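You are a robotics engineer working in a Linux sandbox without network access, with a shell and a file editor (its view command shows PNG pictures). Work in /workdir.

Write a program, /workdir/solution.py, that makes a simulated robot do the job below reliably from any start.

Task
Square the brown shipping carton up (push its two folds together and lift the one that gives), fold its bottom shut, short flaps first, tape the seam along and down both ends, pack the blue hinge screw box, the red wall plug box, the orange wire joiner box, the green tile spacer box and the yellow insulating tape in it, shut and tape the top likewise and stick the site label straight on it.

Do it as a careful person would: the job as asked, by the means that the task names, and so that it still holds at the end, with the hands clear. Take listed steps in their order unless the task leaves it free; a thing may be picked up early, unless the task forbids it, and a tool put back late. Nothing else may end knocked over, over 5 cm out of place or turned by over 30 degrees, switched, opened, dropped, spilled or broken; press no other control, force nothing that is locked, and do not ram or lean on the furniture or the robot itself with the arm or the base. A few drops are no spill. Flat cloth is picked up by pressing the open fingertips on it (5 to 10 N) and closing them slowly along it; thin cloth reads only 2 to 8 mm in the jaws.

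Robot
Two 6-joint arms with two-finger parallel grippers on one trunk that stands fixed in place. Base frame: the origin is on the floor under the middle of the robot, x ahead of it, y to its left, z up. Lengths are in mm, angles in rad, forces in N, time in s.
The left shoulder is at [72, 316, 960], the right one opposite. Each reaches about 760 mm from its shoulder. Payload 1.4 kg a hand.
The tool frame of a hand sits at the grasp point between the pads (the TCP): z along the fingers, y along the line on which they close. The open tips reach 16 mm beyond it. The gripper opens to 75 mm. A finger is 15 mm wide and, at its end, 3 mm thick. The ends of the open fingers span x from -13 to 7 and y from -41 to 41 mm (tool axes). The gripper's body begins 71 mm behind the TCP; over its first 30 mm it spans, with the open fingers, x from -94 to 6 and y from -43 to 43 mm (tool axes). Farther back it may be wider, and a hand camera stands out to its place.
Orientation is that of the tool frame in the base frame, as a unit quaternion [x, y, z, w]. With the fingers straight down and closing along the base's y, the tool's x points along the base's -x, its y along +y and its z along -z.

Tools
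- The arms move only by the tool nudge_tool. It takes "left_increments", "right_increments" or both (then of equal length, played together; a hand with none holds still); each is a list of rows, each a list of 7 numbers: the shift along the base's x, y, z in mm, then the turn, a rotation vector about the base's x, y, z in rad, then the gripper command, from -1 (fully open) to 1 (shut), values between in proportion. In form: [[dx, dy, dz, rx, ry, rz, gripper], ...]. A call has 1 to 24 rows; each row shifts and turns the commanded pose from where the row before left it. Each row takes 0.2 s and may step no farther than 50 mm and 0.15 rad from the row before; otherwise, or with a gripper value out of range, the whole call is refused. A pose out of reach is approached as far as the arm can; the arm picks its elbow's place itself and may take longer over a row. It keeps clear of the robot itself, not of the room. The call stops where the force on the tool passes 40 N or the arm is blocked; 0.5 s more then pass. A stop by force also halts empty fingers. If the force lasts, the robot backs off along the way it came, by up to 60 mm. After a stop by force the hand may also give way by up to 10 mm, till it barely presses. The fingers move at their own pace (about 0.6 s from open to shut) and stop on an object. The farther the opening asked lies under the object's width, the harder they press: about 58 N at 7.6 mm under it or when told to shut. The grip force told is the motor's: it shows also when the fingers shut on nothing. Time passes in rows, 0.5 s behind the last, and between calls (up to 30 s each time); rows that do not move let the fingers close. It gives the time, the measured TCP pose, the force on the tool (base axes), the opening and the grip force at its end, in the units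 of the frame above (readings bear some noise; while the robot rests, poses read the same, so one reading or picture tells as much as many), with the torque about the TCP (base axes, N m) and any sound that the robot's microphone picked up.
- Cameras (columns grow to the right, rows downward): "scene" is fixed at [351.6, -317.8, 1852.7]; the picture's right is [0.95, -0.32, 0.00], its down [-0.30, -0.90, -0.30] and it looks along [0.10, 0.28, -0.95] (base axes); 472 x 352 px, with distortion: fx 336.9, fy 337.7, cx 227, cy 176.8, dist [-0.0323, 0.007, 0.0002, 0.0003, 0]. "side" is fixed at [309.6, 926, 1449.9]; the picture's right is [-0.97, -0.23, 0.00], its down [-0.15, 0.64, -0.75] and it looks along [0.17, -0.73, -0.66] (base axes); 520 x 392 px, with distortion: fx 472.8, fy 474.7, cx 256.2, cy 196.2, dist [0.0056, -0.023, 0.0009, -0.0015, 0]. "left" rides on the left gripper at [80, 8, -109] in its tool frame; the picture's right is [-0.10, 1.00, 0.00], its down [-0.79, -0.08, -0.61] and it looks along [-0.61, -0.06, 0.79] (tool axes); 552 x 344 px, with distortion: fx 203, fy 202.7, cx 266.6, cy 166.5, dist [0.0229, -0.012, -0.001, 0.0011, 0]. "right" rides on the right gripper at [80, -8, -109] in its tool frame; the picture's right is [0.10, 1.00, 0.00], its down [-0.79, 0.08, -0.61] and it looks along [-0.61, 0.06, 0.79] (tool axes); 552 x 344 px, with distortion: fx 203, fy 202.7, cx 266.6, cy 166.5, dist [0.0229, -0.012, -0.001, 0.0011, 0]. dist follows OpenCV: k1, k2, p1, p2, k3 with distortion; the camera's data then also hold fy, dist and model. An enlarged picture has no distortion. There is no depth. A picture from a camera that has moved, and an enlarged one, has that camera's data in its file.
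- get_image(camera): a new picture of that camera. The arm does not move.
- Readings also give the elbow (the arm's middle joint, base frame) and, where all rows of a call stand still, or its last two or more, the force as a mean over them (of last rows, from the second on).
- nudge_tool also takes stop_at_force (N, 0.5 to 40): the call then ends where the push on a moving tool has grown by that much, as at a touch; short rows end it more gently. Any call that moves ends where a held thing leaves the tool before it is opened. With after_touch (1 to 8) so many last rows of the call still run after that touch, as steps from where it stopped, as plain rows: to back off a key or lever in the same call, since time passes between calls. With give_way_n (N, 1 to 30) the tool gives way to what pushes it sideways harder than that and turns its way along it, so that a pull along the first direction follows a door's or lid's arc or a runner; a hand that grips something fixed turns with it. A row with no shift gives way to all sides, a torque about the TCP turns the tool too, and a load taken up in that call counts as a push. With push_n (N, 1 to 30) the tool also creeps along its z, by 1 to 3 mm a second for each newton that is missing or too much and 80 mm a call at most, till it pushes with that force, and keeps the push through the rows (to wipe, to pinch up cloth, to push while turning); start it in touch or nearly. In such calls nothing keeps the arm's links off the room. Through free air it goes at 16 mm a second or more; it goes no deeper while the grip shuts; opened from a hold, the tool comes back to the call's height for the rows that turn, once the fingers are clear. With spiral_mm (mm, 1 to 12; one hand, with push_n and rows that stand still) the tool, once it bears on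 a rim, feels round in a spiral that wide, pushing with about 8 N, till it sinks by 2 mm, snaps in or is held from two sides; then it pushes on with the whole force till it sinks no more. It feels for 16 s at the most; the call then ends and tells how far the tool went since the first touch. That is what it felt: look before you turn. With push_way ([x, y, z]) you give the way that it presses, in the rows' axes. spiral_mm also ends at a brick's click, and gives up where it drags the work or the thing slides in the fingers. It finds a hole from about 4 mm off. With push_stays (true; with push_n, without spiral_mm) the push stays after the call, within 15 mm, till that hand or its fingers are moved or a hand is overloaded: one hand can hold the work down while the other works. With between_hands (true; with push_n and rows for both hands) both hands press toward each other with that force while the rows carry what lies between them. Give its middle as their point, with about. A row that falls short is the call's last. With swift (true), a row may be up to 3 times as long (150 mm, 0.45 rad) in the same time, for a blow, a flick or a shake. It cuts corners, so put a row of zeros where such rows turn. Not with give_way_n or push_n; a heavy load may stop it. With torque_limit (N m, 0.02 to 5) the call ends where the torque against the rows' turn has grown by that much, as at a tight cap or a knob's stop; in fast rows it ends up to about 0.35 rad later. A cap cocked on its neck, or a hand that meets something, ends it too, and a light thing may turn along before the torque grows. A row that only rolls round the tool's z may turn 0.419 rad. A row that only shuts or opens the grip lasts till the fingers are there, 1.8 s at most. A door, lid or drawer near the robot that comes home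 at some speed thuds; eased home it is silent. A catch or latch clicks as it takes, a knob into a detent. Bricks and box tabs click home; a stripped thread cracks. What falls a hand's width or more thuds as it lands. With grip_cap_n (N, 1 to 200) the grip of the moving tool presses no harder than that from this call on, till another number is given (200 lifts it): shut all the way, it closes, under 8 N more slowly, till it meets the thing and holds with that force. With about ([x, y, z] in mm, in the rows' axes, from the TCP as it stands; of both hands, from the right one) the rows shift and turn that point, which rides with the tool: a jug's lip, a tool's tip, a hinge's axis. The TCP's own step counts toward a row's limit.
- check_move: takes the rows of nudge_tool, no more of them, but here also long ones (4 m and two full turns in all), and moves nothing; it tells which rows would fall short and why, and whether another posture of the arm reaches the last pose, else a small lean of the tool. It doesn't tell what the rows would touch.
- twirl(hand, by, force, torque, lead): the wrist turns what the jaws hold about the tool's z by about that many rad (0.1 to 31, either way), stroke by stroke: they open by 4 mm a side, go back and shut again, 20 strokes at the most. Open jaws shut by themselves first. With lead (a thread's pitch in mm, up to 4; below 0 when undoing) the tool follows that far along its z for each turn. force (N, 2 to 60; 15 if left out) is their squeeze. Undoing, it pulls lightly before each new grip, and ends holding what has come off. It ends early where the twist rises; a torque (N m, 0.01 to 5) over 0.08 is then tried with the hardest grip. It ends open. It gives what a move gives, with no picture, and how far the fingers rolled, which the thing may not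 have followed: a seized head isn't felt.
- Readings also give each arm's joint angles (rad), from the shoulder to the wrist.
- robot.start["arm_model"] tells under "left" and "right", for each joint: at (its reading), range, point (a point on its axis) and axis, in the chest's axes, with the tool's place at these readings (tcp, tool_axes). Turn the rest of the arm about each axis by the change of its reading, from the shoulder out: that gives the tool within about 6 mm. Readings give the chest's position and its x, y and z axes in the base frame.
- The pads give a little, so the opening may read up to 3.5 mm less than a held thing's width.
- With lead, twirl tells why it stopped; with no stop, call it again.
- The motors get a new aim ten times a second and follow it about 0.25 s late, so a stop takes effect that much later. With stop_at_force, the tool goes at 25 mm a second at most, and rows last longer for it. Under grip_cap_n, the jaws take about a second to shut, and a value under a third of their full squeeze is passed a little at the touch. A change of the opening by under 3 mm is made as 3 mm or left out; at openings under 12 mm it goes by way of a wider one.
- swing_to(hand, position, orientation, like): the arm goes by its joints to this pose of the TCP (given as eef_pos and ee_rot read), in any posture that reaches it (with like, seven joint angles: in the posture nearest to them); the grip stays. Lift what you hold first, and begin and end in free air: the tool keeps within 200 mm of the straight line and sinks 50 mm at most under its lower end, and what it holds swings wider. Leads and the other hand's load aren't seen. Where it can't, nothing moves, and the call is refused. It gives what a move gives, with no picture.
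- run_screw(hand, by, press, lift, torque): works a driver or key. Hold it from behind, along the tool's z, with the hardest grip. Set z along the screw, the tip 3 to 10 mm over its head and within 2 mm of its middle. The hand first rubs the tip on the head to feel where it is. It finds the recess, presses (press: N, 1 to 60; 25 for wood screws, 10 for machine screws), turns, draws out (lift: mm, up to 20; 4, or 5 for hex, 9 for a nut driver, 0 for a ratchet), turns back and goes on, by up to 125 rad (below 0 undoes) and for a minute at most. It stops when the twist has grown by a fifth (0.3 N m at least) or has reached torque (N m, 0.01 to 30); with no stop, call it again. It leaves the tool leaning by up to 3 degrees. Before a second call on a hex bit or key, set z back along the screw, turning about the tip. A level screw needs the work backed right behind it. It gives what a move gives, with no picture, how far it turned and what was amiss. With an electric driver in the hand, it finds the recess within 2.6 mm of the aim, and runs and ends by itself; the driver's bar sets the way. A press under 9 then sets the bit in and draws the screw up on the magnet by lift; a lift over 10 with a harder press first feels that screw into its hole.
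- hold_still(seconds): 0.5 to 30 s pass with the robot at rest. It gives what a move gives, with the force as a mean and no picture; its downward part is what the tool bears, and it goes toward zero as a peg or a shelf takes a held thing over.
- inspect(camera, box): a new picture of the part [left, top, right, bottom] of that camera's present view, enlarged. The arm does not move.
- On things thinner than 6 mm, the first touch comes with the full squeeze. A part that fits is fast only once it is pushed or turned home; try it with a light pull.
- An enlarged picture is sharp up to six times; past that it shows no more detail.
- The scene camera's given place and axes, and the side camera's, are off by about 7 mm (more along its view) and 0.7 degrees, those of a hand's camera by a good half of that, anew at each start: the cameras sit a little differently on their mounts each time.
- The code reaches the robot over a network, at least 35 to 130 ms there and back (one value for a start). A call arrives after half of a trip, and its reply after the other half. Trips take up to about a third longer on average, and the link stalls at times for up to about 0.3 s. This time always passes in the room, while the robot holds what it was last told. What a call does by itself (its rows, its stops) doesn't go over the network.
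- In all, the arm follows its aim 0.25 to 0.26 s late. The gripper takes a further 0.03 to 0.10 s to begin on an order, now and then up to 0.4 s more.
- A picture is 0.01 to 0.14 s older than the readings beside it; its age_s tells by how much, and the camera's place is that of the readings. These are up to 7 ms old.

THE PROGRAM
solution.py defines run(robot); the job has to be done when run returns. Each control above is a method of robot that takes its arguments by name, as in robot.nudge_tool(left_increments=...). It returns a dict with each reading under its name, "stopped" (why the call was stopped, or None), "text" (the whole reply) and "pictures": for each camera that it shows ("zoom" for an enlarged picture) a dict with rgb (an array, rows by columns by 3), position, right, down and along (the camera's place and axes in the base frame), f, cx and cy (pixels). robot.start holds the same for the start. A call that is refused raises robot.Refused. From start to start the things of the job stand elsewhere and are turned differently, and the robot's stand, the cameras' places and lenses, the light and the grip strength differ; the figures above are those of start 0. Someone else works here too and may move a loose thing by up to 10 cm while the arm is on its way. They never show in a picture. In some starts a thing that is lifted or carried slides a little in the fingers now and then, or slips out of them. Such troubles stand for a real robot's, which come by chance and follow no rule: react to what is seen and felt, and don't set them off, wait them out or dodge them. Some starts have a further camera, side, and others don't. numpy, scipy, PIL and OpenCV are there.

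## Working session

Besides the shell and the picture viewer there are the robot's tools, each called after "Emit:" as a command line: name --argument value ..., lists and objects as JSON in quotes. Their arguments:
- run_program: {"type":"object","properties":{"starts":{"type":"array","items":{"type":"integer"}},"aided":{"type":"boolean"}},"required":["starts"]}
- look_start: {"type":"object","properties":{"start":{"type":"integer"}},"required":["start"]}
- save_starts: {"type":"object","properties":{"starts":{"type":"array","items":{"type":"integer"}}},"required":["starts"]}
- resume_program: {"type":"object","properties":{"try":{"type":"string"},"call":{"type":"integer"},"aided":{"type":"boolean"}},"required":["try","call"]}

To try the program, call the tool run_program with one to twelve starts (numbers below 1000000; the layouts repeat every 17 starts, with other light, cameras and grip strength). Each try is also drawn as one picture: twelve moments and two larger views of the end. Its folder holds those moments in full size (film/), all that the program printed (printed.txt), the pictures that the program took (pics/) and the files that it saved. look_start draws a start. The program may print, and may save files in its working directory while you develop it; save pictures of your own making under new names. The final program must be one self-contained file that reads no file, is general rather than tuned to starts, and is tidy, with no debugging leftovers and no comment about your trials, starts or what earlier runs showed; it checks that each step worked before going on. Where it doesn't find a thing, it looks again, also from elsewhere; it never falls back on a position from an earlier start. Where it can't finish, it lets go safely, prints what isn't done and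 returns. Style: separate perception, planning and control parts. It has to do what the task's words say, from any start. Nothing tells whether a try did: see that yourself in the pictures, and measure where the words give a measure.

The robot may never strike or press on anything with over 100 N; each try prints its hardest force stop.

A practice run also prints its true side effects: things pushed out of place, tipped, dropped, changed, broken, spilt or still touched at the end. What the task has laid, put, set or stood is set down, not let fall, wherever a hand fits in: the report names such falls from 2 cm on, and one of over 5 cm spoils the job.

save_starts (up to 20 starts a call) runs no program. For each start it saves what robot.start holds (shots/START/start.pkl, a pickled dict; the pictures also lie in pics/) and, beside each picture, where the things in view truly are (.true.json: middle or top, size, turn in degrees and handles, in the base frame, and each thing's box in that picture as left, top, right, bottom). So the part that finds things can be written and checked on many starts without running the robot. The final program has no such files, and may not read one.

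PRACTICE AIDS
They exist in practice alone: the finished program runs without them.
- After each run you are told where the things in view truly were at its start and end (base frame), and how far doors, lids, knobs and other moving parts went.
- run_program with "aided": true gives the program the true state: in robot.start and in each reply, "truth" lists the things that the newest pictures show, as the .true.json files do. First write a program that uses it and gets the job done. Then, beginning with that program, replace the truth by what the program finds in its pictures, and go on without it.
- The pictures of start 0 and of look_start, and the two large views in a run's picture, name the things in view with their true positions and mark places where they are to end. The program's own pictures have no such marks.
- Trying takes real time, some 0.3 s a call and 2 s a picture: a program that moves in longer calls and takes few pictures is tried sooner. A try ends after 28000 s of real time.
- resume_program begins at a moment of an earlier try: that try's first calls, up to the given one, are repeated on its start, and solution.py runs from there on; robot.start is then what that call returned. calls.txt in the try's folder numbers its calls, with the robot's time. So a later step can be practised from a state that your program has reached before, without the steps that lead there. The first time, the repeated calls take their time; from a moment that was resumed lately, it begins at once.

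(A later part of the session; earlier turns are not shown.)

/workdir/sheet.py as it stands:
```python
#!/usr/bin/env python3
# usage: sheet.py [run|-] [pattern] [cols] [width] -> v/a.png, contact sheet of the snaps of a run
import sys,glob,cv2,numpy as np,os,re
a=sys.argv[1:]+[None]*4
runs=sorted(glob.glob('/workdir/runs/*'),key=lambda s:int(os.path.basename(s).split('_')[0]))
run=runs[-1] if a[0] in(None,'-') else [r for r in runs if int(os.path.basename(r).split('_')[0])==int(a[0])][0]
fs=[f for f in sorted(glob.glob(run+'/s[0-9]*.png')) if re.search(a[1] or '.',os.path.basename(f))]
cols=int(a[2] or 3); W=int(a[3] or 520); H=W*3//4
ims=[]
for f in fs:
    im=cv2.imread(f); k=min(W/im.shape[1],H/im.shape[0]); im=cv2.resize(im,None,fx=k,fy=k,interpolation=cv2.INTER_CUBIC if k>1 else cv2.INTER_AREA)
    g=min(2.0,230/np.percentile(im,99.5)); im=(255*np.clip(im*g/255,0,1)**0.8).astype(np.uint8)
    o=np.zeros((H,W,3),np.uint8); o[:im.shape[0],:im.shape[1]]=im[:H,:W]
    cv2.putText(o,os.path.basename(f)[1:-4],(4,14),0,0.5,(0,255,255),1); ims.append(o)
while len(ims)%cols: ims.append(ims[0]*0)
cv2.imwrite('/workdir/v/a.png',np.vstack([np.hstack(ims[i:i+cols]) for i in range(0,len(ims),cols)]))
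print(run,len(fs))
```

```bash
cd /workdir && ./lg | sed 's/ L \[[^R]*R / R /' | cut -c1-150 && ./sheet.py - 'F2|F3|F5|_x|down|upp|away|free|sc_' 4 400
```

```text
CARTON carton [350.0, -22.0, 876.0] yaw -89.0 tilt 90 bbf=90.3 bw=92.2 fbf=87.4 lbf=90 ltf=-0 lw=87.8 rbf=90
TRUE carton shear -2 [436.6 -23.9 876.1] x [0.4 100. 0.2] z [-0.3 0.2 -100. ] n 8 res 1.8
true gun age 0 roller [433. -60.6 948.9] H [34. -5.7 24. ] [94.6 -8.5 31.4] phi -71.7 tilt 90 yaw 90.0
 #206 t301 nudge R [422.5 -253.4 1201.1] F[1.8 0.4 -1.6] w21.8
 roller in K over [-3.6 -104.4 77.4]
 #207 t302 nudge R [422.8 -252.8 1188.8] F[1.8 1.1 0.2] w21.8
 roller in K F0.5 [0.6 -102.5 65.9]
CARTON carton [350.0, -22.0, 876.0] yaw -89.0 tilt 90 bbf=90.3 bw=92.2 fbf=87.5 lbf=90 ltf=-0 lw=87.8 rbf=90
 #209 t303 nudge R [421.7 -252.3 1187.8] F[0.7 -0.3 -2.2] w21.8
 roller in K F1.5 [-0.7 -101.5 65.1]
CARTON carton [350.0, -22.0, 876.0] yaw -89.0 tilt 90 bbf=90.3 bw=92.2 fbf=87.5 lbf=90 ltf=-0 lw=87.8 rbf=90
 #211 t304 nudge R [421.9 -253.2 1186.7] F[0.3 0.4 0.1] w21.8
 roller in K F2.5 [-1.1 -102.6 63.9]
CARTON carton [350.0, -22.0, 876.0] yaw -89.0 tilt 90 bbf=90.3 bw=92.2 fbf=87.9 lbf=90 ltf=-0 lw=87.8 rbf=90
 #213 t305 nudge R [421.3 -253.2 1183.7] F[0.1 0.5 -0.6] w21.8
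 roller in K F3.5 [-4.3 -103.5 60.3]
CARTON carton [350.0, -22.0, 876.0] yaw -89.0 tilt 90 bbf=90.3 bw=92.2 fbf=90.1 lbf=90 ltf=-0 lw=87.8 rbf=90
 #215 t306 nudge R [421. -253.7 1182.8] F[-1.2 -0.1 -2.2] w21.8 heard: rip
 roller in K F5 [-3.6 -104.6 59.2]
CARTON carton [350.0, -22.0, 876.0] yaw -89.0 tilt 90 bbf=90.3 bw=92.2 fbf=90.2 lbf=90 ltf=-0 lw=87.8 rbf=90
 #217 t308 nudge R [421.7 -252.7 1206.8] F[-0.3 -0.3 -4.8] w21.8
 roller in K up [-2. -100.5 84.8]
 #218 t310 nudge R [437.2 -173.5 1225.9] F[-1.4 -0.9 -7.5] w21.8
 roller in K over [11.7 -65. 85.5]
 #219 t312 nudge R [435. -174.8 1203.8] F[-0.3 -0.6 3.1] w21.8 heard: rip
 roller in K x14 [9.7 -71.1 62. ]
CARTON carton [350.0, -22.0, 876.0] yaw -89.0 tilt 90 bbf=90.3 bw=92.2 fbf=90.2 lbf=90 ltf=-0 lw=87.8 rbf=90
 #221 t315 nudge R [436.5 -174.4 1227.6] F[-0.8 -0.5 -7.3] w21.8
 roller in K up [12.7 -67.8 86.7]
 #222 t316 nudge R [446.5 -145.7 1223.5] F[-0.8 -0.6 -5.4] w21.8
 roller in K over [19.3 -40.1 82.2]
 #223 t318 nudge R [447.1 -146. 1204.4] F[-1.3 -0.8 0.7] w21.8 heard: rip
 roller in K x26 [21.2 -42.3 62.5]
CARTON carton [350.0, -22.0, 876.0] yaw -89.0 tilt 90 bbf=90.3 bw=92.2 fbf=90.2 lbf=90 ltf=-0 lw=87.8 rbf=90
 #225 t320 nudge R [448.3 -145.5 1226.5] F[-1. -0.5 -5.8] w21.8
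 roller in K up [24.3 -38.5 85.7]
 #226 t322 nudge R [409.8 -112.5 1227.7] F[0.6 0.9 -3.4] w21.8
 roller in K over [-15.3 -6.6 86.6]
 #227 t324 nudge R [405.9 -115.3 1204.7] F[0.1 -0.3 1.2] w21.8
 roller in K x-14 [-19.5 -10.9 63.2]
CARTON carton [350.0, -22.0, 876.0] yaw -89.0 tilt 90 bbf=90.3 bw=92.2 fbf=90.3 lbf=90 ltf=-0 lw=87.8 rbf=90
 #229 t326 nudge R [408.2 -114.3 1227.3] F[-0.8 -0.1 -5.3] w21.8
 roller in K up [-14.6 -5.8 87.1]
 #230 t331 nudge R [419.8 -429. 1031.2] F[-1. 0.5 -3.5] w21.8 heard: snap
 roller in K side [-1.2 -159.3 26.8]
true gun age 0 roller [440.7 -180.6 916.7] H [29.8 -5.8 24.5] [94.3 -2.4 33.3] phi -70.5 tilt 90 yaw 88.0
 #232 t332 nudge R [417.3 -400.9 1030.9] F[-0.6 -0.5 -5.2] w21.8
 roller in K leg0.5 [-7.3 -134.2 27.6]
 #233 t333 nudge R [416.9 -400.4 1030.5] F[1.3 -2.5 -4.2] w21.8
 roller in K leg1.5 [-7.8 -133.6 27.5]
 #234 t334 nudge R [416.6 -399.8 1030.1] F[0. -2.6 -3.7] w21.8
 roller in K leg2.5 [-8.5 -132.9 27.3]
 #235 t335 nudge R [416.4 -399.7 1029.6] F[-1. -2. -3.9] w21.8
 roller in K leg3.5 [-8.8 -132.5 27.4]
 #236 t337 nudge R [417.8 -400.2 973.4] F[-1.9 -2. -2.5] w21.8
 roller in K down [-5.5 -133.5 -29.7]
CARTON carton [351.0, -22.0, 876.0] yaw -89.0 tilt 90 bbf=90.3 bw=92.2 fbf=90.2 lbf=90 ltf=-0 lw=87.8 rbf=90
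 #238 t340 nudge R [418.5 -399.1 1044.7] F[0.3 -2.5 -5.7] w21.8
 roller in K upp [-6.3 -131.8 42.7]
CARTON carton [351.0, -22.0, 876.0] yaw -89.0 tilt 90 bbf=90.3 bw=92.2 fbf=90.2 lbf=90 ltf=-0 lw=87.8 rbf=90
 #240 t344 nudge R [419.3 -326.4 1225.8] F[-1.9 0. -6.7] w21.8
 roller in K away [-1.5 -244.6 81.9]
CARTON carton [351.0, -22.0, 876.0] yaw -89.0 tilt 90 bbf=90.3 bw=92.2 fbf=90.2 lbf=90 ltf=-0 lw=87.8 rbf=90
 #242 t347 nudge R [420. -325.5 1225.5] F[-0.7 0.6 -4.8] w21.8
CARTON carton [349.0, -21.0, 876.0] yaw -89.0 tilt 90 bbf=90.2 bw=92.2 fbf=90.2 lbf=90 ltf=-0 lw=87.8 rbf=90
TRUE carton shear -2 [434.8 -23.5 876.1] x [0.5 100. 0.1] z [-0.4 0.1 -100. ] n 8 res 2.2
/workdir/runs/046_start8 11
```

View /workdir/v/a.png

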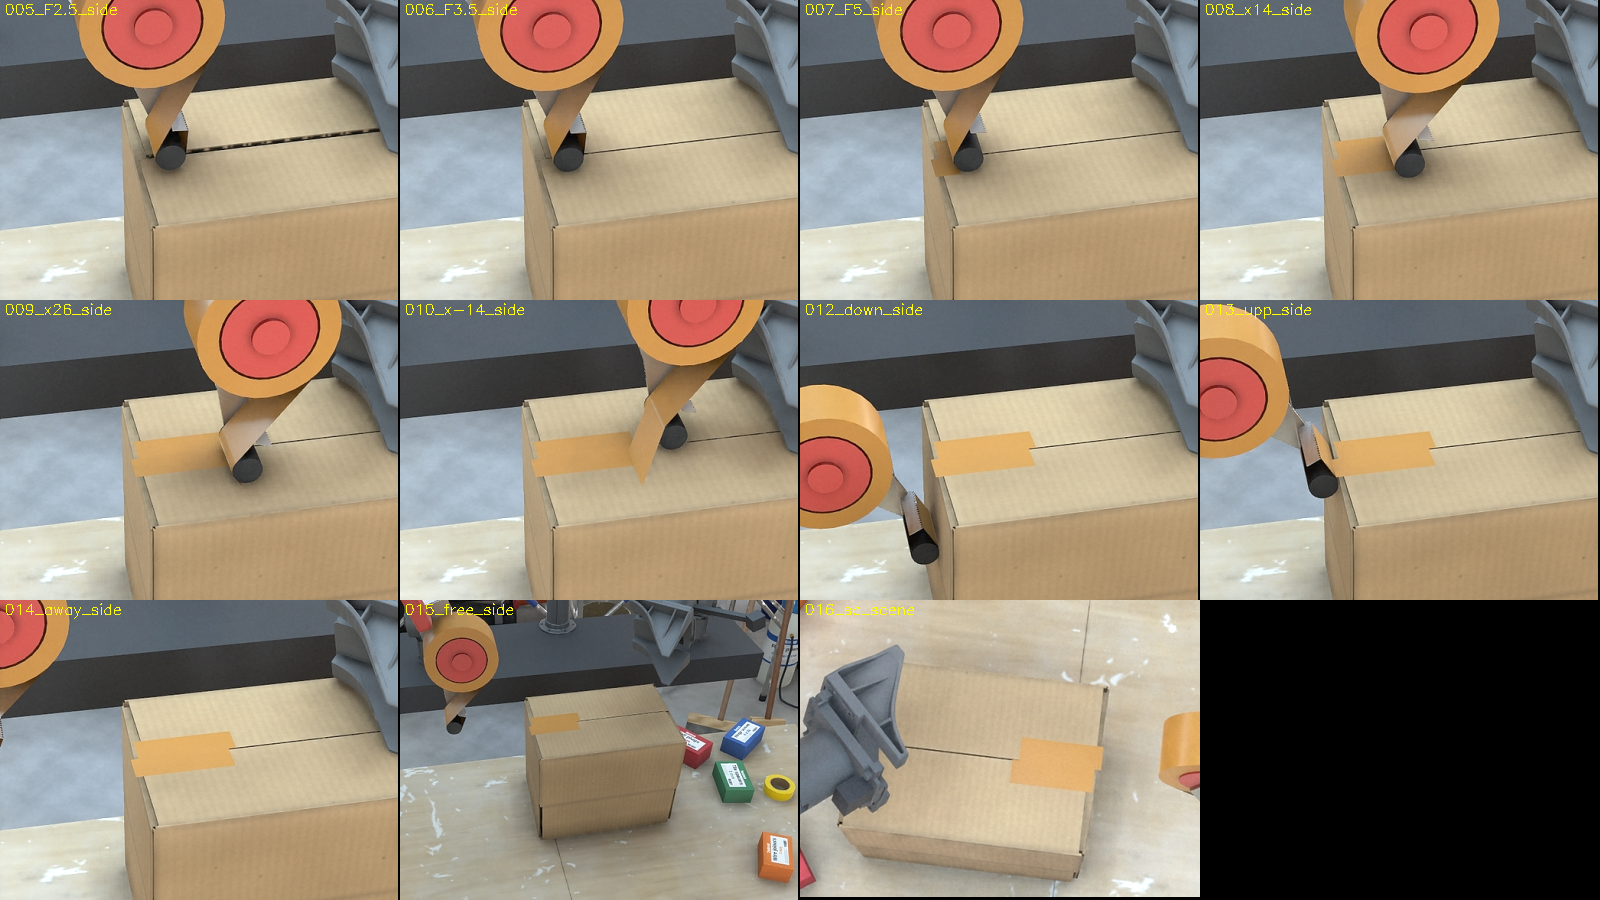

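```bash
cd /workdir; ls; cat exp/h1.py
```

```text
__pycache__
dry.py
exp
lg
mk.sh
pics
runs
sheet.py
shots
solution.py
src
start0
v
def body(r):
    A=resume(r,45,202)
    K=frameK(look(r,'a')); H=true_gun(r,A,held(-72,(36.3,-2.4,22.1)))
    def g(steps,tag,step=12,x=0,pic=False):
        A.go('right',[gunK(K,H,*s,x=x) for s in steps],step=step); where(A,K,H,tag)
        if pic: r.snap(tag,'side',K*vec(0,-70,TOP),330); r.carton()
    g([(-100,TOP+30,35)],'over')
    for F in (0.5,1.5,2.5,3.5,5): g([(-100,TOP+12,35,0,-F)],'F%g'%F,pic=True)
    g([(-100,TOP+35,35)],'up')
    for x,y in ((14,-65),(26,-35),(-14,-5)):
        g([(y,TOP+35,25)],'over',x=x); g([(y,TOP+12,25,0,-5)],'x%d'%x,x=x,pic=True); g([(y,TOP+35,25)],'up',x=x)
    g([(-END-40,TOP+30,60),(-END-35,TOP-25,70)],'side',step=25); H=true_gun(r,A,H)
    for F in (0.5,1.5,2.5,3.5): g([(-END-12,TOP-25,70,F,0)],'leg%g'%F)
    g([(-END-12,TOP-85,70,3.5,0)],'down',step=8,pic=True)
    g([(-END-12,TOP-5,70,3.5,0)],'upp',step=8,pic=True)
    g([(-END-60,TOP+10,60),(-END-120,TOP+30,20)],'away',step=20,pic=True)
    A.go('left',[palm(K,38,85,dz=0,F=4,az=-45),palm(K,38,85,dz=80,az=-45)],step=15); look(r,'free')
    r.snap('sc','scene',K*vec(0,-30,TOP),400)
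```

```bash
cd /workdir; cat exp/lib1.py; cat exp/common.py
```

```text
SV=((450,-30,870),700)
def look(r,name): r.snap(name,'side',*SV); r.carton(); return true_carton(r)
def pinch_pose(h,C,P,gam,lam=35,rho=0):
    s=SIDE[h]; inward=-s*C.R[:,0]*np.sign(C.R[1,0]); f=np.cross(-s*inward,Z); side=f*math.cos(rad(gam))-Z*math.sin(rad(gam))
    a=inward*math.cos(rad(lam))+side*math.sin(rad(lam))
    R=tool_axes(a,-inward)@rot(Z,s*rad(rho))
    return Pose(P-inward*(HALF_L+CARD/2+1)-R@vec(3 if rho else -3,0,16),R),inward
def quarter(r,A,C,closed,dest,off,F=7,g0=22,lam=33,rho=180,w=44,others=None):
    pp=lambda h,C,P,g:pinch_pose(h,C,P,g,lam,rho)
    boxes=things8()+[GUN8]+carton_boxes(C,lower=(rad(90),rad(90)) if closed else (0,0))
    com=np.array(off,float); P=C*com
    pre={}; A.set_grip(left=opening(w),right=opening(w))
    for h in HANDS:
        T,i=pp(h,C,P,g0); travel(A,h,T.moved(-i*25),boxes); pre[h]=(T,i)
    A.move(**{h:pressing(h,T,[(i*F,T*TIP)]) for h,(T,i) in pre.items()},step=5)
    look(r,'pinch')
    corners=np.array([[0,y,z] for y in(-88.5,88.5) for z in(-53 if closed else -137,137)])
    yaw=math.atan2(C.R[1,0],C.R[0,0])-math.pi/2
    def at(th,lift,t):
        R=rot(Z,-yaw*t)@rot(C.R[:,0],rad(th))@C.R
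        D=Pose((0,0,0),R); low=(D*corners)[:,2].min()
        xy=C.p[:2]+(np.array(dest)-C.p[:2])*t
        return Pose((xy[0],xy[1],740-low+lift),R)
    def go(Ds,gams,dz=0,**k):
        path={h:[] for h in HANDS}
        for D,g in zip(Ds,gams):
            for h in HANDS:
                T,i=pp(h,D,D*com,g); path[h].append(pressing(h,T,[(i*F+Z*dz,T*TIP)]))
        log('margins',[round(min(reach_margin(h,T)[1] for T in path[h]),2) for h in HANDS])
        A.move(**path,step=12,turn=0.07)
    ts=np.linspace(0,1,9)
    go([at(90*t,15,t) for t in ts],g0+90*ts,0.6); look(r,'90')
    end=at(90,0,1); go([end],[g0+90],-1)
    rel={h:pp(h,end,end*com,g0+90) for h in HANDS}
    A.move(**{h:T.moved(-i*30) for h,(T,i) in rel.items()},step=6)
    return look(r,'free')
def pitched(p,yaw=0): return rot(Z,yaw)@rot(Y,rad(p))@TOOL_AT_ZERO
def room(h,T,boxes,w):
    q,m=reach_margin(h,T)
    if m<0: return m,-99
    B=np.vstack([placed(hand_balls(w),T),link_balls(h,q)])
    return m,clearance(B,boxes+TRUNK+[TABLE])

def flap_turn(r,A,C,closed,dest,h='left',psi=-40,tilt=22,along=15):
    up=-np.sign(C.R[0,2]); side=np.sign(C.R[2,1]); yaw=math.atan2(C.R[1,0],C.R[0,0])-math.pi/2; s=SIDE[h]
    a=vec(math.sin(rad(psi))*s,0,-up*math.cos(rad(psi))); c=-s*X
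    hinge=vec(0,side*HALF_W,up*LONG_HINGE)
    def hand(D,bend,back=0):
        T=Pose((s*along,side*HALF_W,up*(LONG_HINGE+FLAP-14+back)),tool_axes(a,c))
        return D*T.turned(rot(X,rad(bend)),hinge)
    boxes=things8()+[GUN8]+carton_boxes(C,lower=(rad(90),rad(90)) if closed else (0,0))
    A.set_grip(**{h:opening(50)})
    G=hand(C,tilt); G0=Pose(hand(C,0).p+Z*5,G.R)
    travel(A,h,G0.moved(-X*50+Z*10),boxes); A.go(h,G0,step=15); look(r,'pre')
    A.play({h:[G0.blend(G,t) for t in np.linspace(0,1,5)]},{h:[SHUT]*5},grip_cap_n=20); look(r,'grip')
    corners=np.array([[0,y,z] for y in(-88.5,88.5) for z in(-53 if closed else -137,137)])
    edge=corners[np.argmax((C*corners)@(X-Z))]
    def at(th,lift):
        t=min(1,th/60); R=rot(Z,-yaw*t)@rot(C.R[:,0],rad(th))@C.R
        E=C*edge*(1-t)+t*vec(dest[0]-88.5,dest[1],740)
        return Pose(vec(E[0],E[1],740+lift)-R@edge,R)
    for th,lift,bend in((0,15,tilt),(15,15,tilt),(30,15,tilt),(45,15,tilt),(60,15,tilt),(68,0,15),(78,0,8),(90,0,0)):
        T=hand(at(th,lift),bend); log('th',th,'margin %.2f'%reach_margin(h,T)[1],'want',at(th,lift).p)
        A.go(h,pressing(h,T,[(Z*0.8,T.p)]),step=14,turn=0.08); look(r,'t%d'%th)
    A.set_grip(rows=3,**{h:opening(30)})
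    A.go(h,A.aim[h].moved(vec(-5,10,45)).turned(rot(Y,rad(-10)),A.aim[h].p))
    return look(r,'free')
def upright(x,y,flipped,yaw=0):
    R=rot(Z,yaw)@(np.column_stack([Y,X,-Z]) if flipped else np.column_stack([Y,-X,Z]))
    return Pose((x,y,877 if flipped else 793),R)
def true_up(r,A,C,dest):
    top=C.p[2]+SHORT_HINGE+FLAP-14; yaw=math.atan2(C.v[1],C.v[0])
    G={h:Pose(vec(*(C.p+SIDE[h]*HALF_L*C.u)[:2],top),pitched(70,yaw)) for h in HANDS}
    boxes=things8()+[GUN8]+carton_boxes(C)
    A.set_grip(left=opening(40),right=opening(40))
    for h in HANDS: travel(A,h,G[h].moved(vec(-15,0,48)),boxes)
    A.move(**G,step=15); A.set_grip(rows=4,cap=25,left=SHUT,right=SHUT); look(r,'gripped')
    E={h:Pose((dest[0],dest[1]+SIDE[h]*HALF_L,top),pitched(70)) for h in HANDS}
    A.move(**{h:[G[h].moved(Z*8),E[h].moved(Z*8),E[h]] for h in HANDS},step=8,turn=0.06); look(r,'trued')
    A.set_grip(rows=3,left=opening(30),right=opening(30))
    A.move(**{h:E[h].moved(vec(-15,0,48)) for h in HANDS})
    return look(r,'free')
def s_tip(C,h,a,d,gap=2,lean=None,F=0):
    """closed tip on the outer face of the short flap at hand h's end; C.p centre, flaps up"""
    i=-SIDE[h]*Y; u=Z*math.cos(rad(a))+i*math.sin(rad(a)); n=-i*math.cos(rad(a))+Z*math.sin(rad(a))
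    if lean is None: lean=np.interp(a,[0,90,135],[50,25,10])
    al=i*math.sin(rad(lean))-Z*math.cos(rad(lean))+X*0.2
    T=tip_pose(C.p+Z*SHORT_HINGE-i*HALF_L+u*d+n*gap,al,-i)
    return pressing(h,T,[(-n*F,T*TIP)])
def l_point(C,side,b,d,y,gap=3):
    """point on the outer face of a long flap (side +1 far, -1 near), and its normal"""
    i=-side*X; u=Z*math.cos(rad(b))+i*math.sin(rad(b)); n=-i*math.cos(rad(b))+Z*math.sin(rad(b))
    return C.p+Z*LONG_HINGE-i*HALF_W+u*d+n*gap+Y*y,n
def press_tip(h,p,R,F=(0,0,0),tip=vec(3,0,16)):
    T=Pose(p-R@tip,R); return pressing(h,T,[(F,p)])
def fork(C,lam,w,inside=20,depth=5,d=45,sig=65,h='left',F=(0,0,0)):
    s=SIDE[h]; l=rad(lam); n=vec(math.cos(l),0,math.sin(l)); up=vec(-math.sin(l),0,math.cos(l))
    R=tool_axes(-s*Y*math.sin(rad(sig))-up*math.cos(rad(sig)),-up)
    tip=C.p+vec(HALF_W-inside,s*(HALF_L-d),SHORT_HINGE+CARD/2-depth)
    T=Pose(tip+n*(w/2+3)-R@vec(7,0,16),R)
    return pressing(h,T,[(F,tip)])
def hold_pose(C,y,b=90,F=0,gap=3,w=60,pitch=35,az=-45):
    R=fwd(pitch,az); far=vec(5,w/2+1.5,16); half=(R@vec(0,w/2+1.5,0))[0]
    p,n=l_point(C,1,b,HALF_W-half,y+(R@vec(0,w/2+1.5,0))[1],gap)
    T=Pose(p-R@far,R); return pressing('left',T,[(-n*F,T*vec(5,0,16) if b==90 else p)])
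def frameK(C):
    u=C.u*np.sign(C.u[1]); v=C.v*np.sign(C.v[0])
    yaw=(math.atan2(u[1],u[0])-math.pi/2+math.atan2(v[1],v[0]))/2
    return flat_pose(*C.p,yaw)
def on(h,K,p,R,F=(0,0,0),tip=vec(5,0,16)):
    T=K*Pose(p-R@tip,R); return pressing(h,T,[(K.R@np.array(F,float),K*p)])
O=Pose()
def kboxes(K,up=(0,0),low=(0,0)):
    return things8()+[GUN8]+carton_boxes(K*Pose((0,0,0),rot(Z,math.pi/2)),upper=tuple(map(rad,up)),lower=tuple(map(rad,low)))
def far_tip(K,b,y=-45,gap=3,F=0,d=70):
    p,n=l_point(O,1,b,d,y,gap); return on('right',K,p,fwd(40+b/6,70)@rot(Z,rad(90)),-n*F)
def near_tip(K,b,d,y,gap=3,F=0,w=0,roll=0):
    p,n=l_point(O,-1,b,d,y,gap); return on('left',K,p,fwd(35,-45)@rot(Z,rad(roll)),-n*F,vec(5,-w/2,16))
def forkK(K,lam,w,inside,depth,d=45,F=(0,0,0),sig=65):
    l=rad(lam); n=vec(math.cos(l),0,math.sin(l)); up=vec(-math.sin(l),0,math.cos(l))
    R=tool_axes(-Y*math.sin(rad(sig))-up*math.cos(rad(sig)),-up)
    tip=vec(HALF_W-inside,HALF_L-d,SHORT_HINGE+CARD/2-depth)
    return on('left',K,tip,R,F,vec(7,0,16)-R.T@n*(w/2+3))
def astride(K,b,w,up,d=45,lead=0):
    """fork centred on the far flap at angle b, tips `up` from the hinge"""
    p,n=l_point(O,1,b,up,HALF_L-d,0); l=rad(b+lead); u=vec(-math.sin(l),0,math.cos(l))
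    return on('left',K,p,tool_axes(-Y*math.sin(rad(65))-u*math.cos(rad(65)),-u),(0,0,0),vec(7,0,16))
def do_fork(r,A,K,rest=66):
    boxes=kboxes(K,(rest,0))
    def right(a,F=0): return on('right',K,vec(-25,-HALF_L+60*math.sin(rad(a)),SHORT_HINGE+2+60*math.cos(rad(a))),fwd(50,75),(0,0,-F))
    travel(A,'right',right(rest-22),boxes)
    A.set_grip(left=opening(70))
    up=50*math.cos(rad(rest))+15
    travel(A,'left',forkK(K,15,70,28,-up,35),boxes)
    A.move(left=forkK(K,15,70,30,6,F=(0,0,-2.5)),right=[right(96,2)],step=8); look(r,'down')
    for steps in ([(18,55,30,6),(22,48,30,6),(26,42,30,6)],[(30,37,30,5),(34,32,30,4),(38,28,30,2)],[(44,22,30,-3),(50,16,30,-9),(56,12,29,-14),(63,10,28,-12)]):
        A.play({'left':[forkK(K,*s,F=(-2,0,-2.5)) for s in steps]},{'left':[opening(s[1]) for s in steps]},loose=True); look(r,'lam%d'%steps[-1][0])
    A.go('right',[right(50),right(45).moved(vec(0,-70,50))])
    S=((52,20),(44,30),(36,40),(30,45),(27,45))
    A.play({'left':[astride(K,b,w,30) for b,w in S]},{'left':[opening(w) for b,w in S]},loose=True); look(r,'loose')
    A.go('left',astride(K,27,45,55,-25))
    return frameK(look(r,'out'))
def do_long(r,A,K):
    A.set_grip(left=SHUT); boxes=kboxes(K,(84,0))+kboxes(K,(84,27))
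    travel(A,'left',near_tip(K,0,40,-45,22),boxes)
    travel(A,'right',far_tip(K,22,gap=15).moved(Z*40),boxes); A.go('right',far_tip(K,22,gap=15))
    A.move(left=near_tip(K,0,40,-45),right=far_tip(K,27),step=8); look(r,'ready')
    a0=27
    for a in (45,70,90):
        bs=np.linspace(a0,a,4)[1:]; a0=a
        A.move(right=[far_tip(K,b,F=5) for b in bs],left=[near_tip(K,0,40,-45,F=max(0,5*math.cos(rad(b))-1.5*math.sin(rad(b)))) for b in bs],step=15)
        C=look(r,'far%d'%a)
    A.move(right=far_tip(K,90,F=14),left=[near_tip(K,0,40,-45,15),near_tip(K,0,72,-15,15)],step=15); A.go('left',near_tip(K,0,72,-15),step=8)
    a0=0
    for a in (20,45,70,90):
        bs=np.linspace(a0,a,4)[1:]; a0=a
        A.move(left=[near_tip(K,b,72-b/15,-15+b/3,F=5) for b in bs],step=15); look(r,'near%d'%a)
def bridge(K,dz,pitch=43,y=60,x=-25,F=0,az=90):
    R=tool_axes(fwd(pitch,az).T[2],Z); p=vec(x,y,SHORT_HINGE+CARD/2+dz); T=K*Pose(p-R@vec(-13,0,16),R)
    return pressing('right',T,[(-Z*F/2,K*p),(-Z*F/2,K*(p-Y*100))])
def grab_far(K,b,up=55,d=35,sig=65,Fn=0,Fu=0):
    p,n=l_point(O,1,b,up,HALF_L-d,0); u=vec(-math.sin(rad(b)),0,math.cos(rad(b)))
    return on('left',K,p,tool_axes(-Y*math.sin(rad(sig))-u*math.cos(rad(sig)),-u),-n*Fn-u*Fu,vec(0,0,16))
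def bridge(K,dz,pitch=43,y=60,x=-55,F=0,az=105,lean=-10):
    R=rot(Z,rad(az-90))@rot(Y,rad(lean))@tool_axes(fwd(pitch,90).T[2],Z); p=vec(x,y,SHORT_HINGE+CARD/2+dz); T=K*Pose(p-R@vec(-13,0,16),R)
    return pressing('right',T,[(-Z*F/2,K*p),(-Z*F/2,K*(p-Y*100))])
def far_force(b,up=55,down=9):
    """normal and along-flap force so that the net push is nearly vertical"""
    Fn=350/up*min(1,0.3+b/10); return dict(Fn=Fn,Fu=min(down,Fn/max(math.tan(rad(b)),1e-3)))
def do_far(r,A,K):
    boxes=kboxes(K,(66,0)); B=lambda dz,F=0:bridge(K,dz,pitch=48,x=-47,F=F)
    A.set_grip(left=opening(34))
    travel(A,'right',B(55),boxes)
    G=grab_far(K,0); travel(A,'left',G.moved(-G.R[:,2]*55),boxes)
    A.move(right=B(2,6),left=G,step=14); look(r,'bridge')
    A.set_grip(rows=5,cap=25,left=SHUT)
    for bs in ((3,10,18),(26,34,38)):
        A.go('left',[grab_far(K,b,**far_force(b)) for b in bs],step=12,turn=0.08); look(r,'far%d'%bs[-1])
    A.go('right',[B(50).moved(-Y*10),B(60).moved(-Y*110)]); look(r,'off')
    A.go('left',[grab_far(K,b,**far_force(b)) for b in (48,58,66)],step=12,turn=0.08); look(r,'far66')
    top=lambda b,gap,F=0:on('right',K,l_point(O,1,b,62,-30,gap)[0],fwd(55,70)@rot(Z,rad(90)),(0,0,-F))
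    travel(A,'right',top(66,25),kboxes(K,(90,0))[:-12]+kboxes(K,(90,66))[-12:]); A.go('right',top(66,3,6),step=8); look(r,'tip')
    A.play({'left':[grab_far(K,66)]*3},{'left':[opening(16)]*3},loose=True)
    G=grab_far(K,66); A.go('left',G.moved(-G.R[:,2]*65),step=15); look(r,'out')
    A.go('right',[top(78,3,6),top(90,3,14)],step=10)
    return frameK(look(r,'flat'))
def do_near(r,A,K):
    A.set_grip(left=SHUT); boxes=kboxes(K,(90,0))
    travel(A,'left',near_tip(K,0,72,-5,22),boxes); A.go('left',near_tip(K,0,72,-5),step=8)
    a0=0
    for a in (20,45,70,90):
        bs=np.linspace(a0,a,4)[1:]; a0=a
        A.move(left=[near_tip(K,b,72-b/15,-5+b/3,F=5) for b in bs],step=15); look(r,'near%d'%a)
def holdK(K,y,F,w=54,roll=0,dz=0,pitch=35,az=-45,x=0):
    R=fwd(pitch,az)@rot(Z,rad(roll))
    return on('left',K,vec(x,y,LONG_HINGE+2+dz),R,(0,0,-F),vec(7,0,16))
def take_gun(r,A,boxes,end=-12):
    G=Pose((376,-413,766),fwd(90,2))
    A.set_grip(right=opening(42)); travel(A,'right',G.moved(Z*70),boxes)
    A.go('right',G,step=12); A.set_grip(right=SHUT,cap=9,rows=4)
    P=[Pose((G.p[0]+dx,G.p[1]+10,z),fwd(pi,0)) for dx,z,pi in ((3,800,90),(10,860,85),(16,930,75),(25,990,65),(50,1060,55),(90,1070,30),(130,1080,end))]
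    log([round(reach_margin('right',p)[1],2) for p in P])
    A.go('right',P,step=12,turn=0.06); A.set_grip(right=SHUT,cap=200,rows=3)
    r.snap('gun','side',(450,-400,950),600); gun_in_hand(r,A)
def palm(K,x,y,dz=0,F=0,az=-10,pitch=19,roll=90,w=60,Fx=0):
    R=fwd(pitch,az)@rot(Z,rad(roll)); tip=vec(-3,-np.sign(R[2,1])*(w/2+3),16)
    T=K*Pose(vec(x,y,LONG_HINGE+2+dz)-R@tip,R)
    return pressing('left',T,[(K.R@vec(Fx,0,-F),T*(tip-vec(0,0,15)))])
TOP=LONG_HINGE+CARD/2; END=HALF_L+CARD/2
def true_gun(r,A,H0):
    r.snap('g','side',A.read('right')*vec(120,0,50),500)
    g=r.truth['red tape gun']; h=np.array(g['handles'][0],float); c=np.array(g['centre'],float)
    R=Rotation.align_vectors([unit(c-h),A.read('right').R[:,1]],[unit(vec(93.7,17.7,0)),Y],weights=[100,1])[0].as_matrix()
    G=Pose(h,R); H=A.read('right').inv()*G
    log('true gun age',r.n-g['n'],'roller',G*ROLLER,'H',H.p,100*H.R[:,0],'phi %.1f'%deg(math.atan2(-H.R[0,0],H.R[2,0])),'tilt',g['tilt'],'yaw',g['yaw'])
    return H if norm(H.p-H0.p)<30 else H0
def gunK(K,H,y,z,tau,Fy=0,Fz=0,x=0):
    G=K*gunpose((x,y,z),-Y,tau); return pressing('right',G*H.inv(),[(Z*3.9,G*GCOM),(K.R@vec(0,Fy,Fz),G*ROLLER)])
def where(A,K,H,tag=''):
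    log('   roller in K',tag,K.inv()*(A.read('right')*H*ROLLER))
TIP=vec(-2,0,16)
def tip_pose(p,along,cam=-X):
    R=tool_axes(along,cam); return Pose(np.array(p,float)-R@TIP,R)
def tp(h,p,along,F=(0,0,0),cam=-X):
    P=tip_pose(p,along,cam); return pressing(h,P,[(F,P*TIP)])
def settle(A,h,goal,n=3,tol=0.7):
    for i in range(n):
        m=A.read(h); e=goal.p-m.p
        if norm(e)<tol: break
        A.go(h,A.aim[h].moved(e))
def touch_z(A,h,p,along,cam=-X,F=2.5):
    A.go(h,tp(h,p,along,(0,0,-F),cam),step=4)
    return (A.read(h)*TIP)
def fwd(pitch,az=0):
    a=vec(math.cos(rad(pitch))*math.cos(rad(az)),math.cos(rad(pitch))*math.sin(rad(az)),-math.sin(rad(pitch)))
    c=vec(-math.sin(rad(pitch))*math.cos(rad(az)),-math.sin(rad(pitch))*math.sin(rad(az)),-math.cos(rad(pitch)))
    return tool_axes(a,c)
def gun_in_hand(r,A,tag='',hand='right'):
    g=r.truth['red tape gun']; T=A.read(hand).inv()
    h=T*np.array(g['handles'][0]); c=T*np.array(g['centre'])
    log('GUN',tag,'age',r.n-g['n'],'centre',g['centre'],'tilt',g['tilt'],'low',g['foot_top_z'][0],'in hand: handle',h,'phi %.0f'%deg(math.atan2(h[0]-c[0],c[2]-h[2])),'c-h',c-h)
ROLLER=vec(235,-33,0); GCOM=vec(115,15,0)
def held(phi,h):
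    F=vec(-math.sin(rad(phi)),0,math.cos(rad(phi))); return Pose(h,np.column_stack([F,Y,np.cross(F,Y)]))
def gunpose(p,m,tau):
    tau=rad(tau); F=-Z*math.cos(tau)-m*math.sin(tau); Rr=m*math.cos(tau)-Z*math.sin(tau)
    R=np.column_stack([F,-Rr,np.cross(F,-Rr)]); return Pose(np.array(p,float)-R@ROLLER,R)
def gun_aim(H,p,m,tau,F=(0,0,0)):
    G=gunpose(p,m,tau); return pressing('right',G*H.inv(),[(Z*3.9,G*GCOM),(F,G*ROLLER)])
OTHER={'left':'right','right':'left'}
def arm_balls(A,h,extra=None):
    B=[placed(hand_balls(round(A.width(h))),A.read(h)),link_balls(h,A.joints(h))]
    if extra is not None: B.append(placed(extra,A.read(h)))
    return np.vstack(B)
def travel(A,h,goal,boxes,extra=None,oextra=None,comp=None):
    q1,m=reach_margin(h,goal)
    if m<0: raise Blocked('out of reach %s %s %.2f'%(h,goal.p,m))
    o=hand_balls(round(A.width(h)))
    if extra is not None: o=np.vstack([o,extra])
    S=Space(h,o,boxes,arm_balls(A,OTHER[h],oextra))
    q0=A.joints(h); log('   travel',h,'clear %.0f -> %.0f margin %.2f'%(S.clearance(q0),S.clearance(q1),m))
    P=S.poses(q0,q1)
    if comp: P=[comp(p) for p in P]
    return A.go(h,P,step=48,turn=0.145)
def things8():
    B=[Box(flat_pose(x,y,z,rad(a)),s) for x,y,z,a,s in((334,324,759,128,(90,52,38)),(338,191,760,36,(110,70,40)),(647,234,758,154,(75,48,36)),(455,246,757,-9,(85,54,34)),(480,332,749,0,(56,56,19)),(410,-515,777,-90,(120,140,76)))]
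    return B+[Box(Pose((860,-100,900)),(200,500,340))]
GUN8=Box(flat_pose(494,-391,769,rad(2)),(307,125,58))
def true_carton(r):
    """Pose of the squared carton from the truth (x: toward the left wall, z: toward the top)."""
    T=r.truth; n=T['carton']['n']; P=[];Q=[]
    M={'carton':('centre',(0,-HALF_W,0)),'carton back wall':('centre',(0,HALF_W,0)),'carton left wall':('centre',(HALF_L,0,0)),'carton right wall':('centre',(-HALF_L,0,0)),'carton inside':('top',(0,0,-45))}
    for a,u in(('front',(0,-HALF_W,LONG_HINGE)),('back',(0,HALF_W,LONG_HINGE)),('left',(HALF_L,0,SHORT_HINGE)),('right',(-HALF_L,0,SHORT_HINGE))):
        M['carton %s top flap'%a]=('pivot',u); M['carton %s bottom flap'%a]=('pivot',(u[0],u[1],-u[2]))
    for k,(f,u) in M.items():
        if k in T and T[k]['n']==r.n and k!='carton inside': P.append(T[k][f]); Q.append(u)
    P=np.array(P,float);Q=np.array(Q,float)
    R=Rotation.align_vectors(P-P.mean(0),Q-Q.mean(0))[0].as_matrix(); C=Pose(P.mean(0)-R@Q.mean(0),R)
    if len(P)>=6:
        M=np.linalg.lstsq(np.c_[Q,np.ones(len(Q))],P,rcond=None)[0]; C.u,C.v=unit(M[0]),unit(M[1]); C.shear=deg(math.asin(C.u@C.v))
    else: C.u,C.v,C.shear=R[:,0],R[:,1],0
    log('TRUE carton shear %.0f'%C.shear,C.p,'x',100*R[:,0],'z',100*R[:,2],'n',len(P),'res %.1f'%np.abs(C*Q-P).max())
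    return C
def gun_balls():
    B=[beads((-60,0,0),(60,0,0),13,12),beads((235,-33,-20),(235,-33,20),12,10),beads((215,-25,-27),(70,0,-27),6,12)]
    for a in np.arange(0,360,24):
        for z in(-14,14): B.append([[136+43*math.cos(rad(a)),25+43*math.sin(rad(a)),z,14]])
    return np.vstack(B)
```

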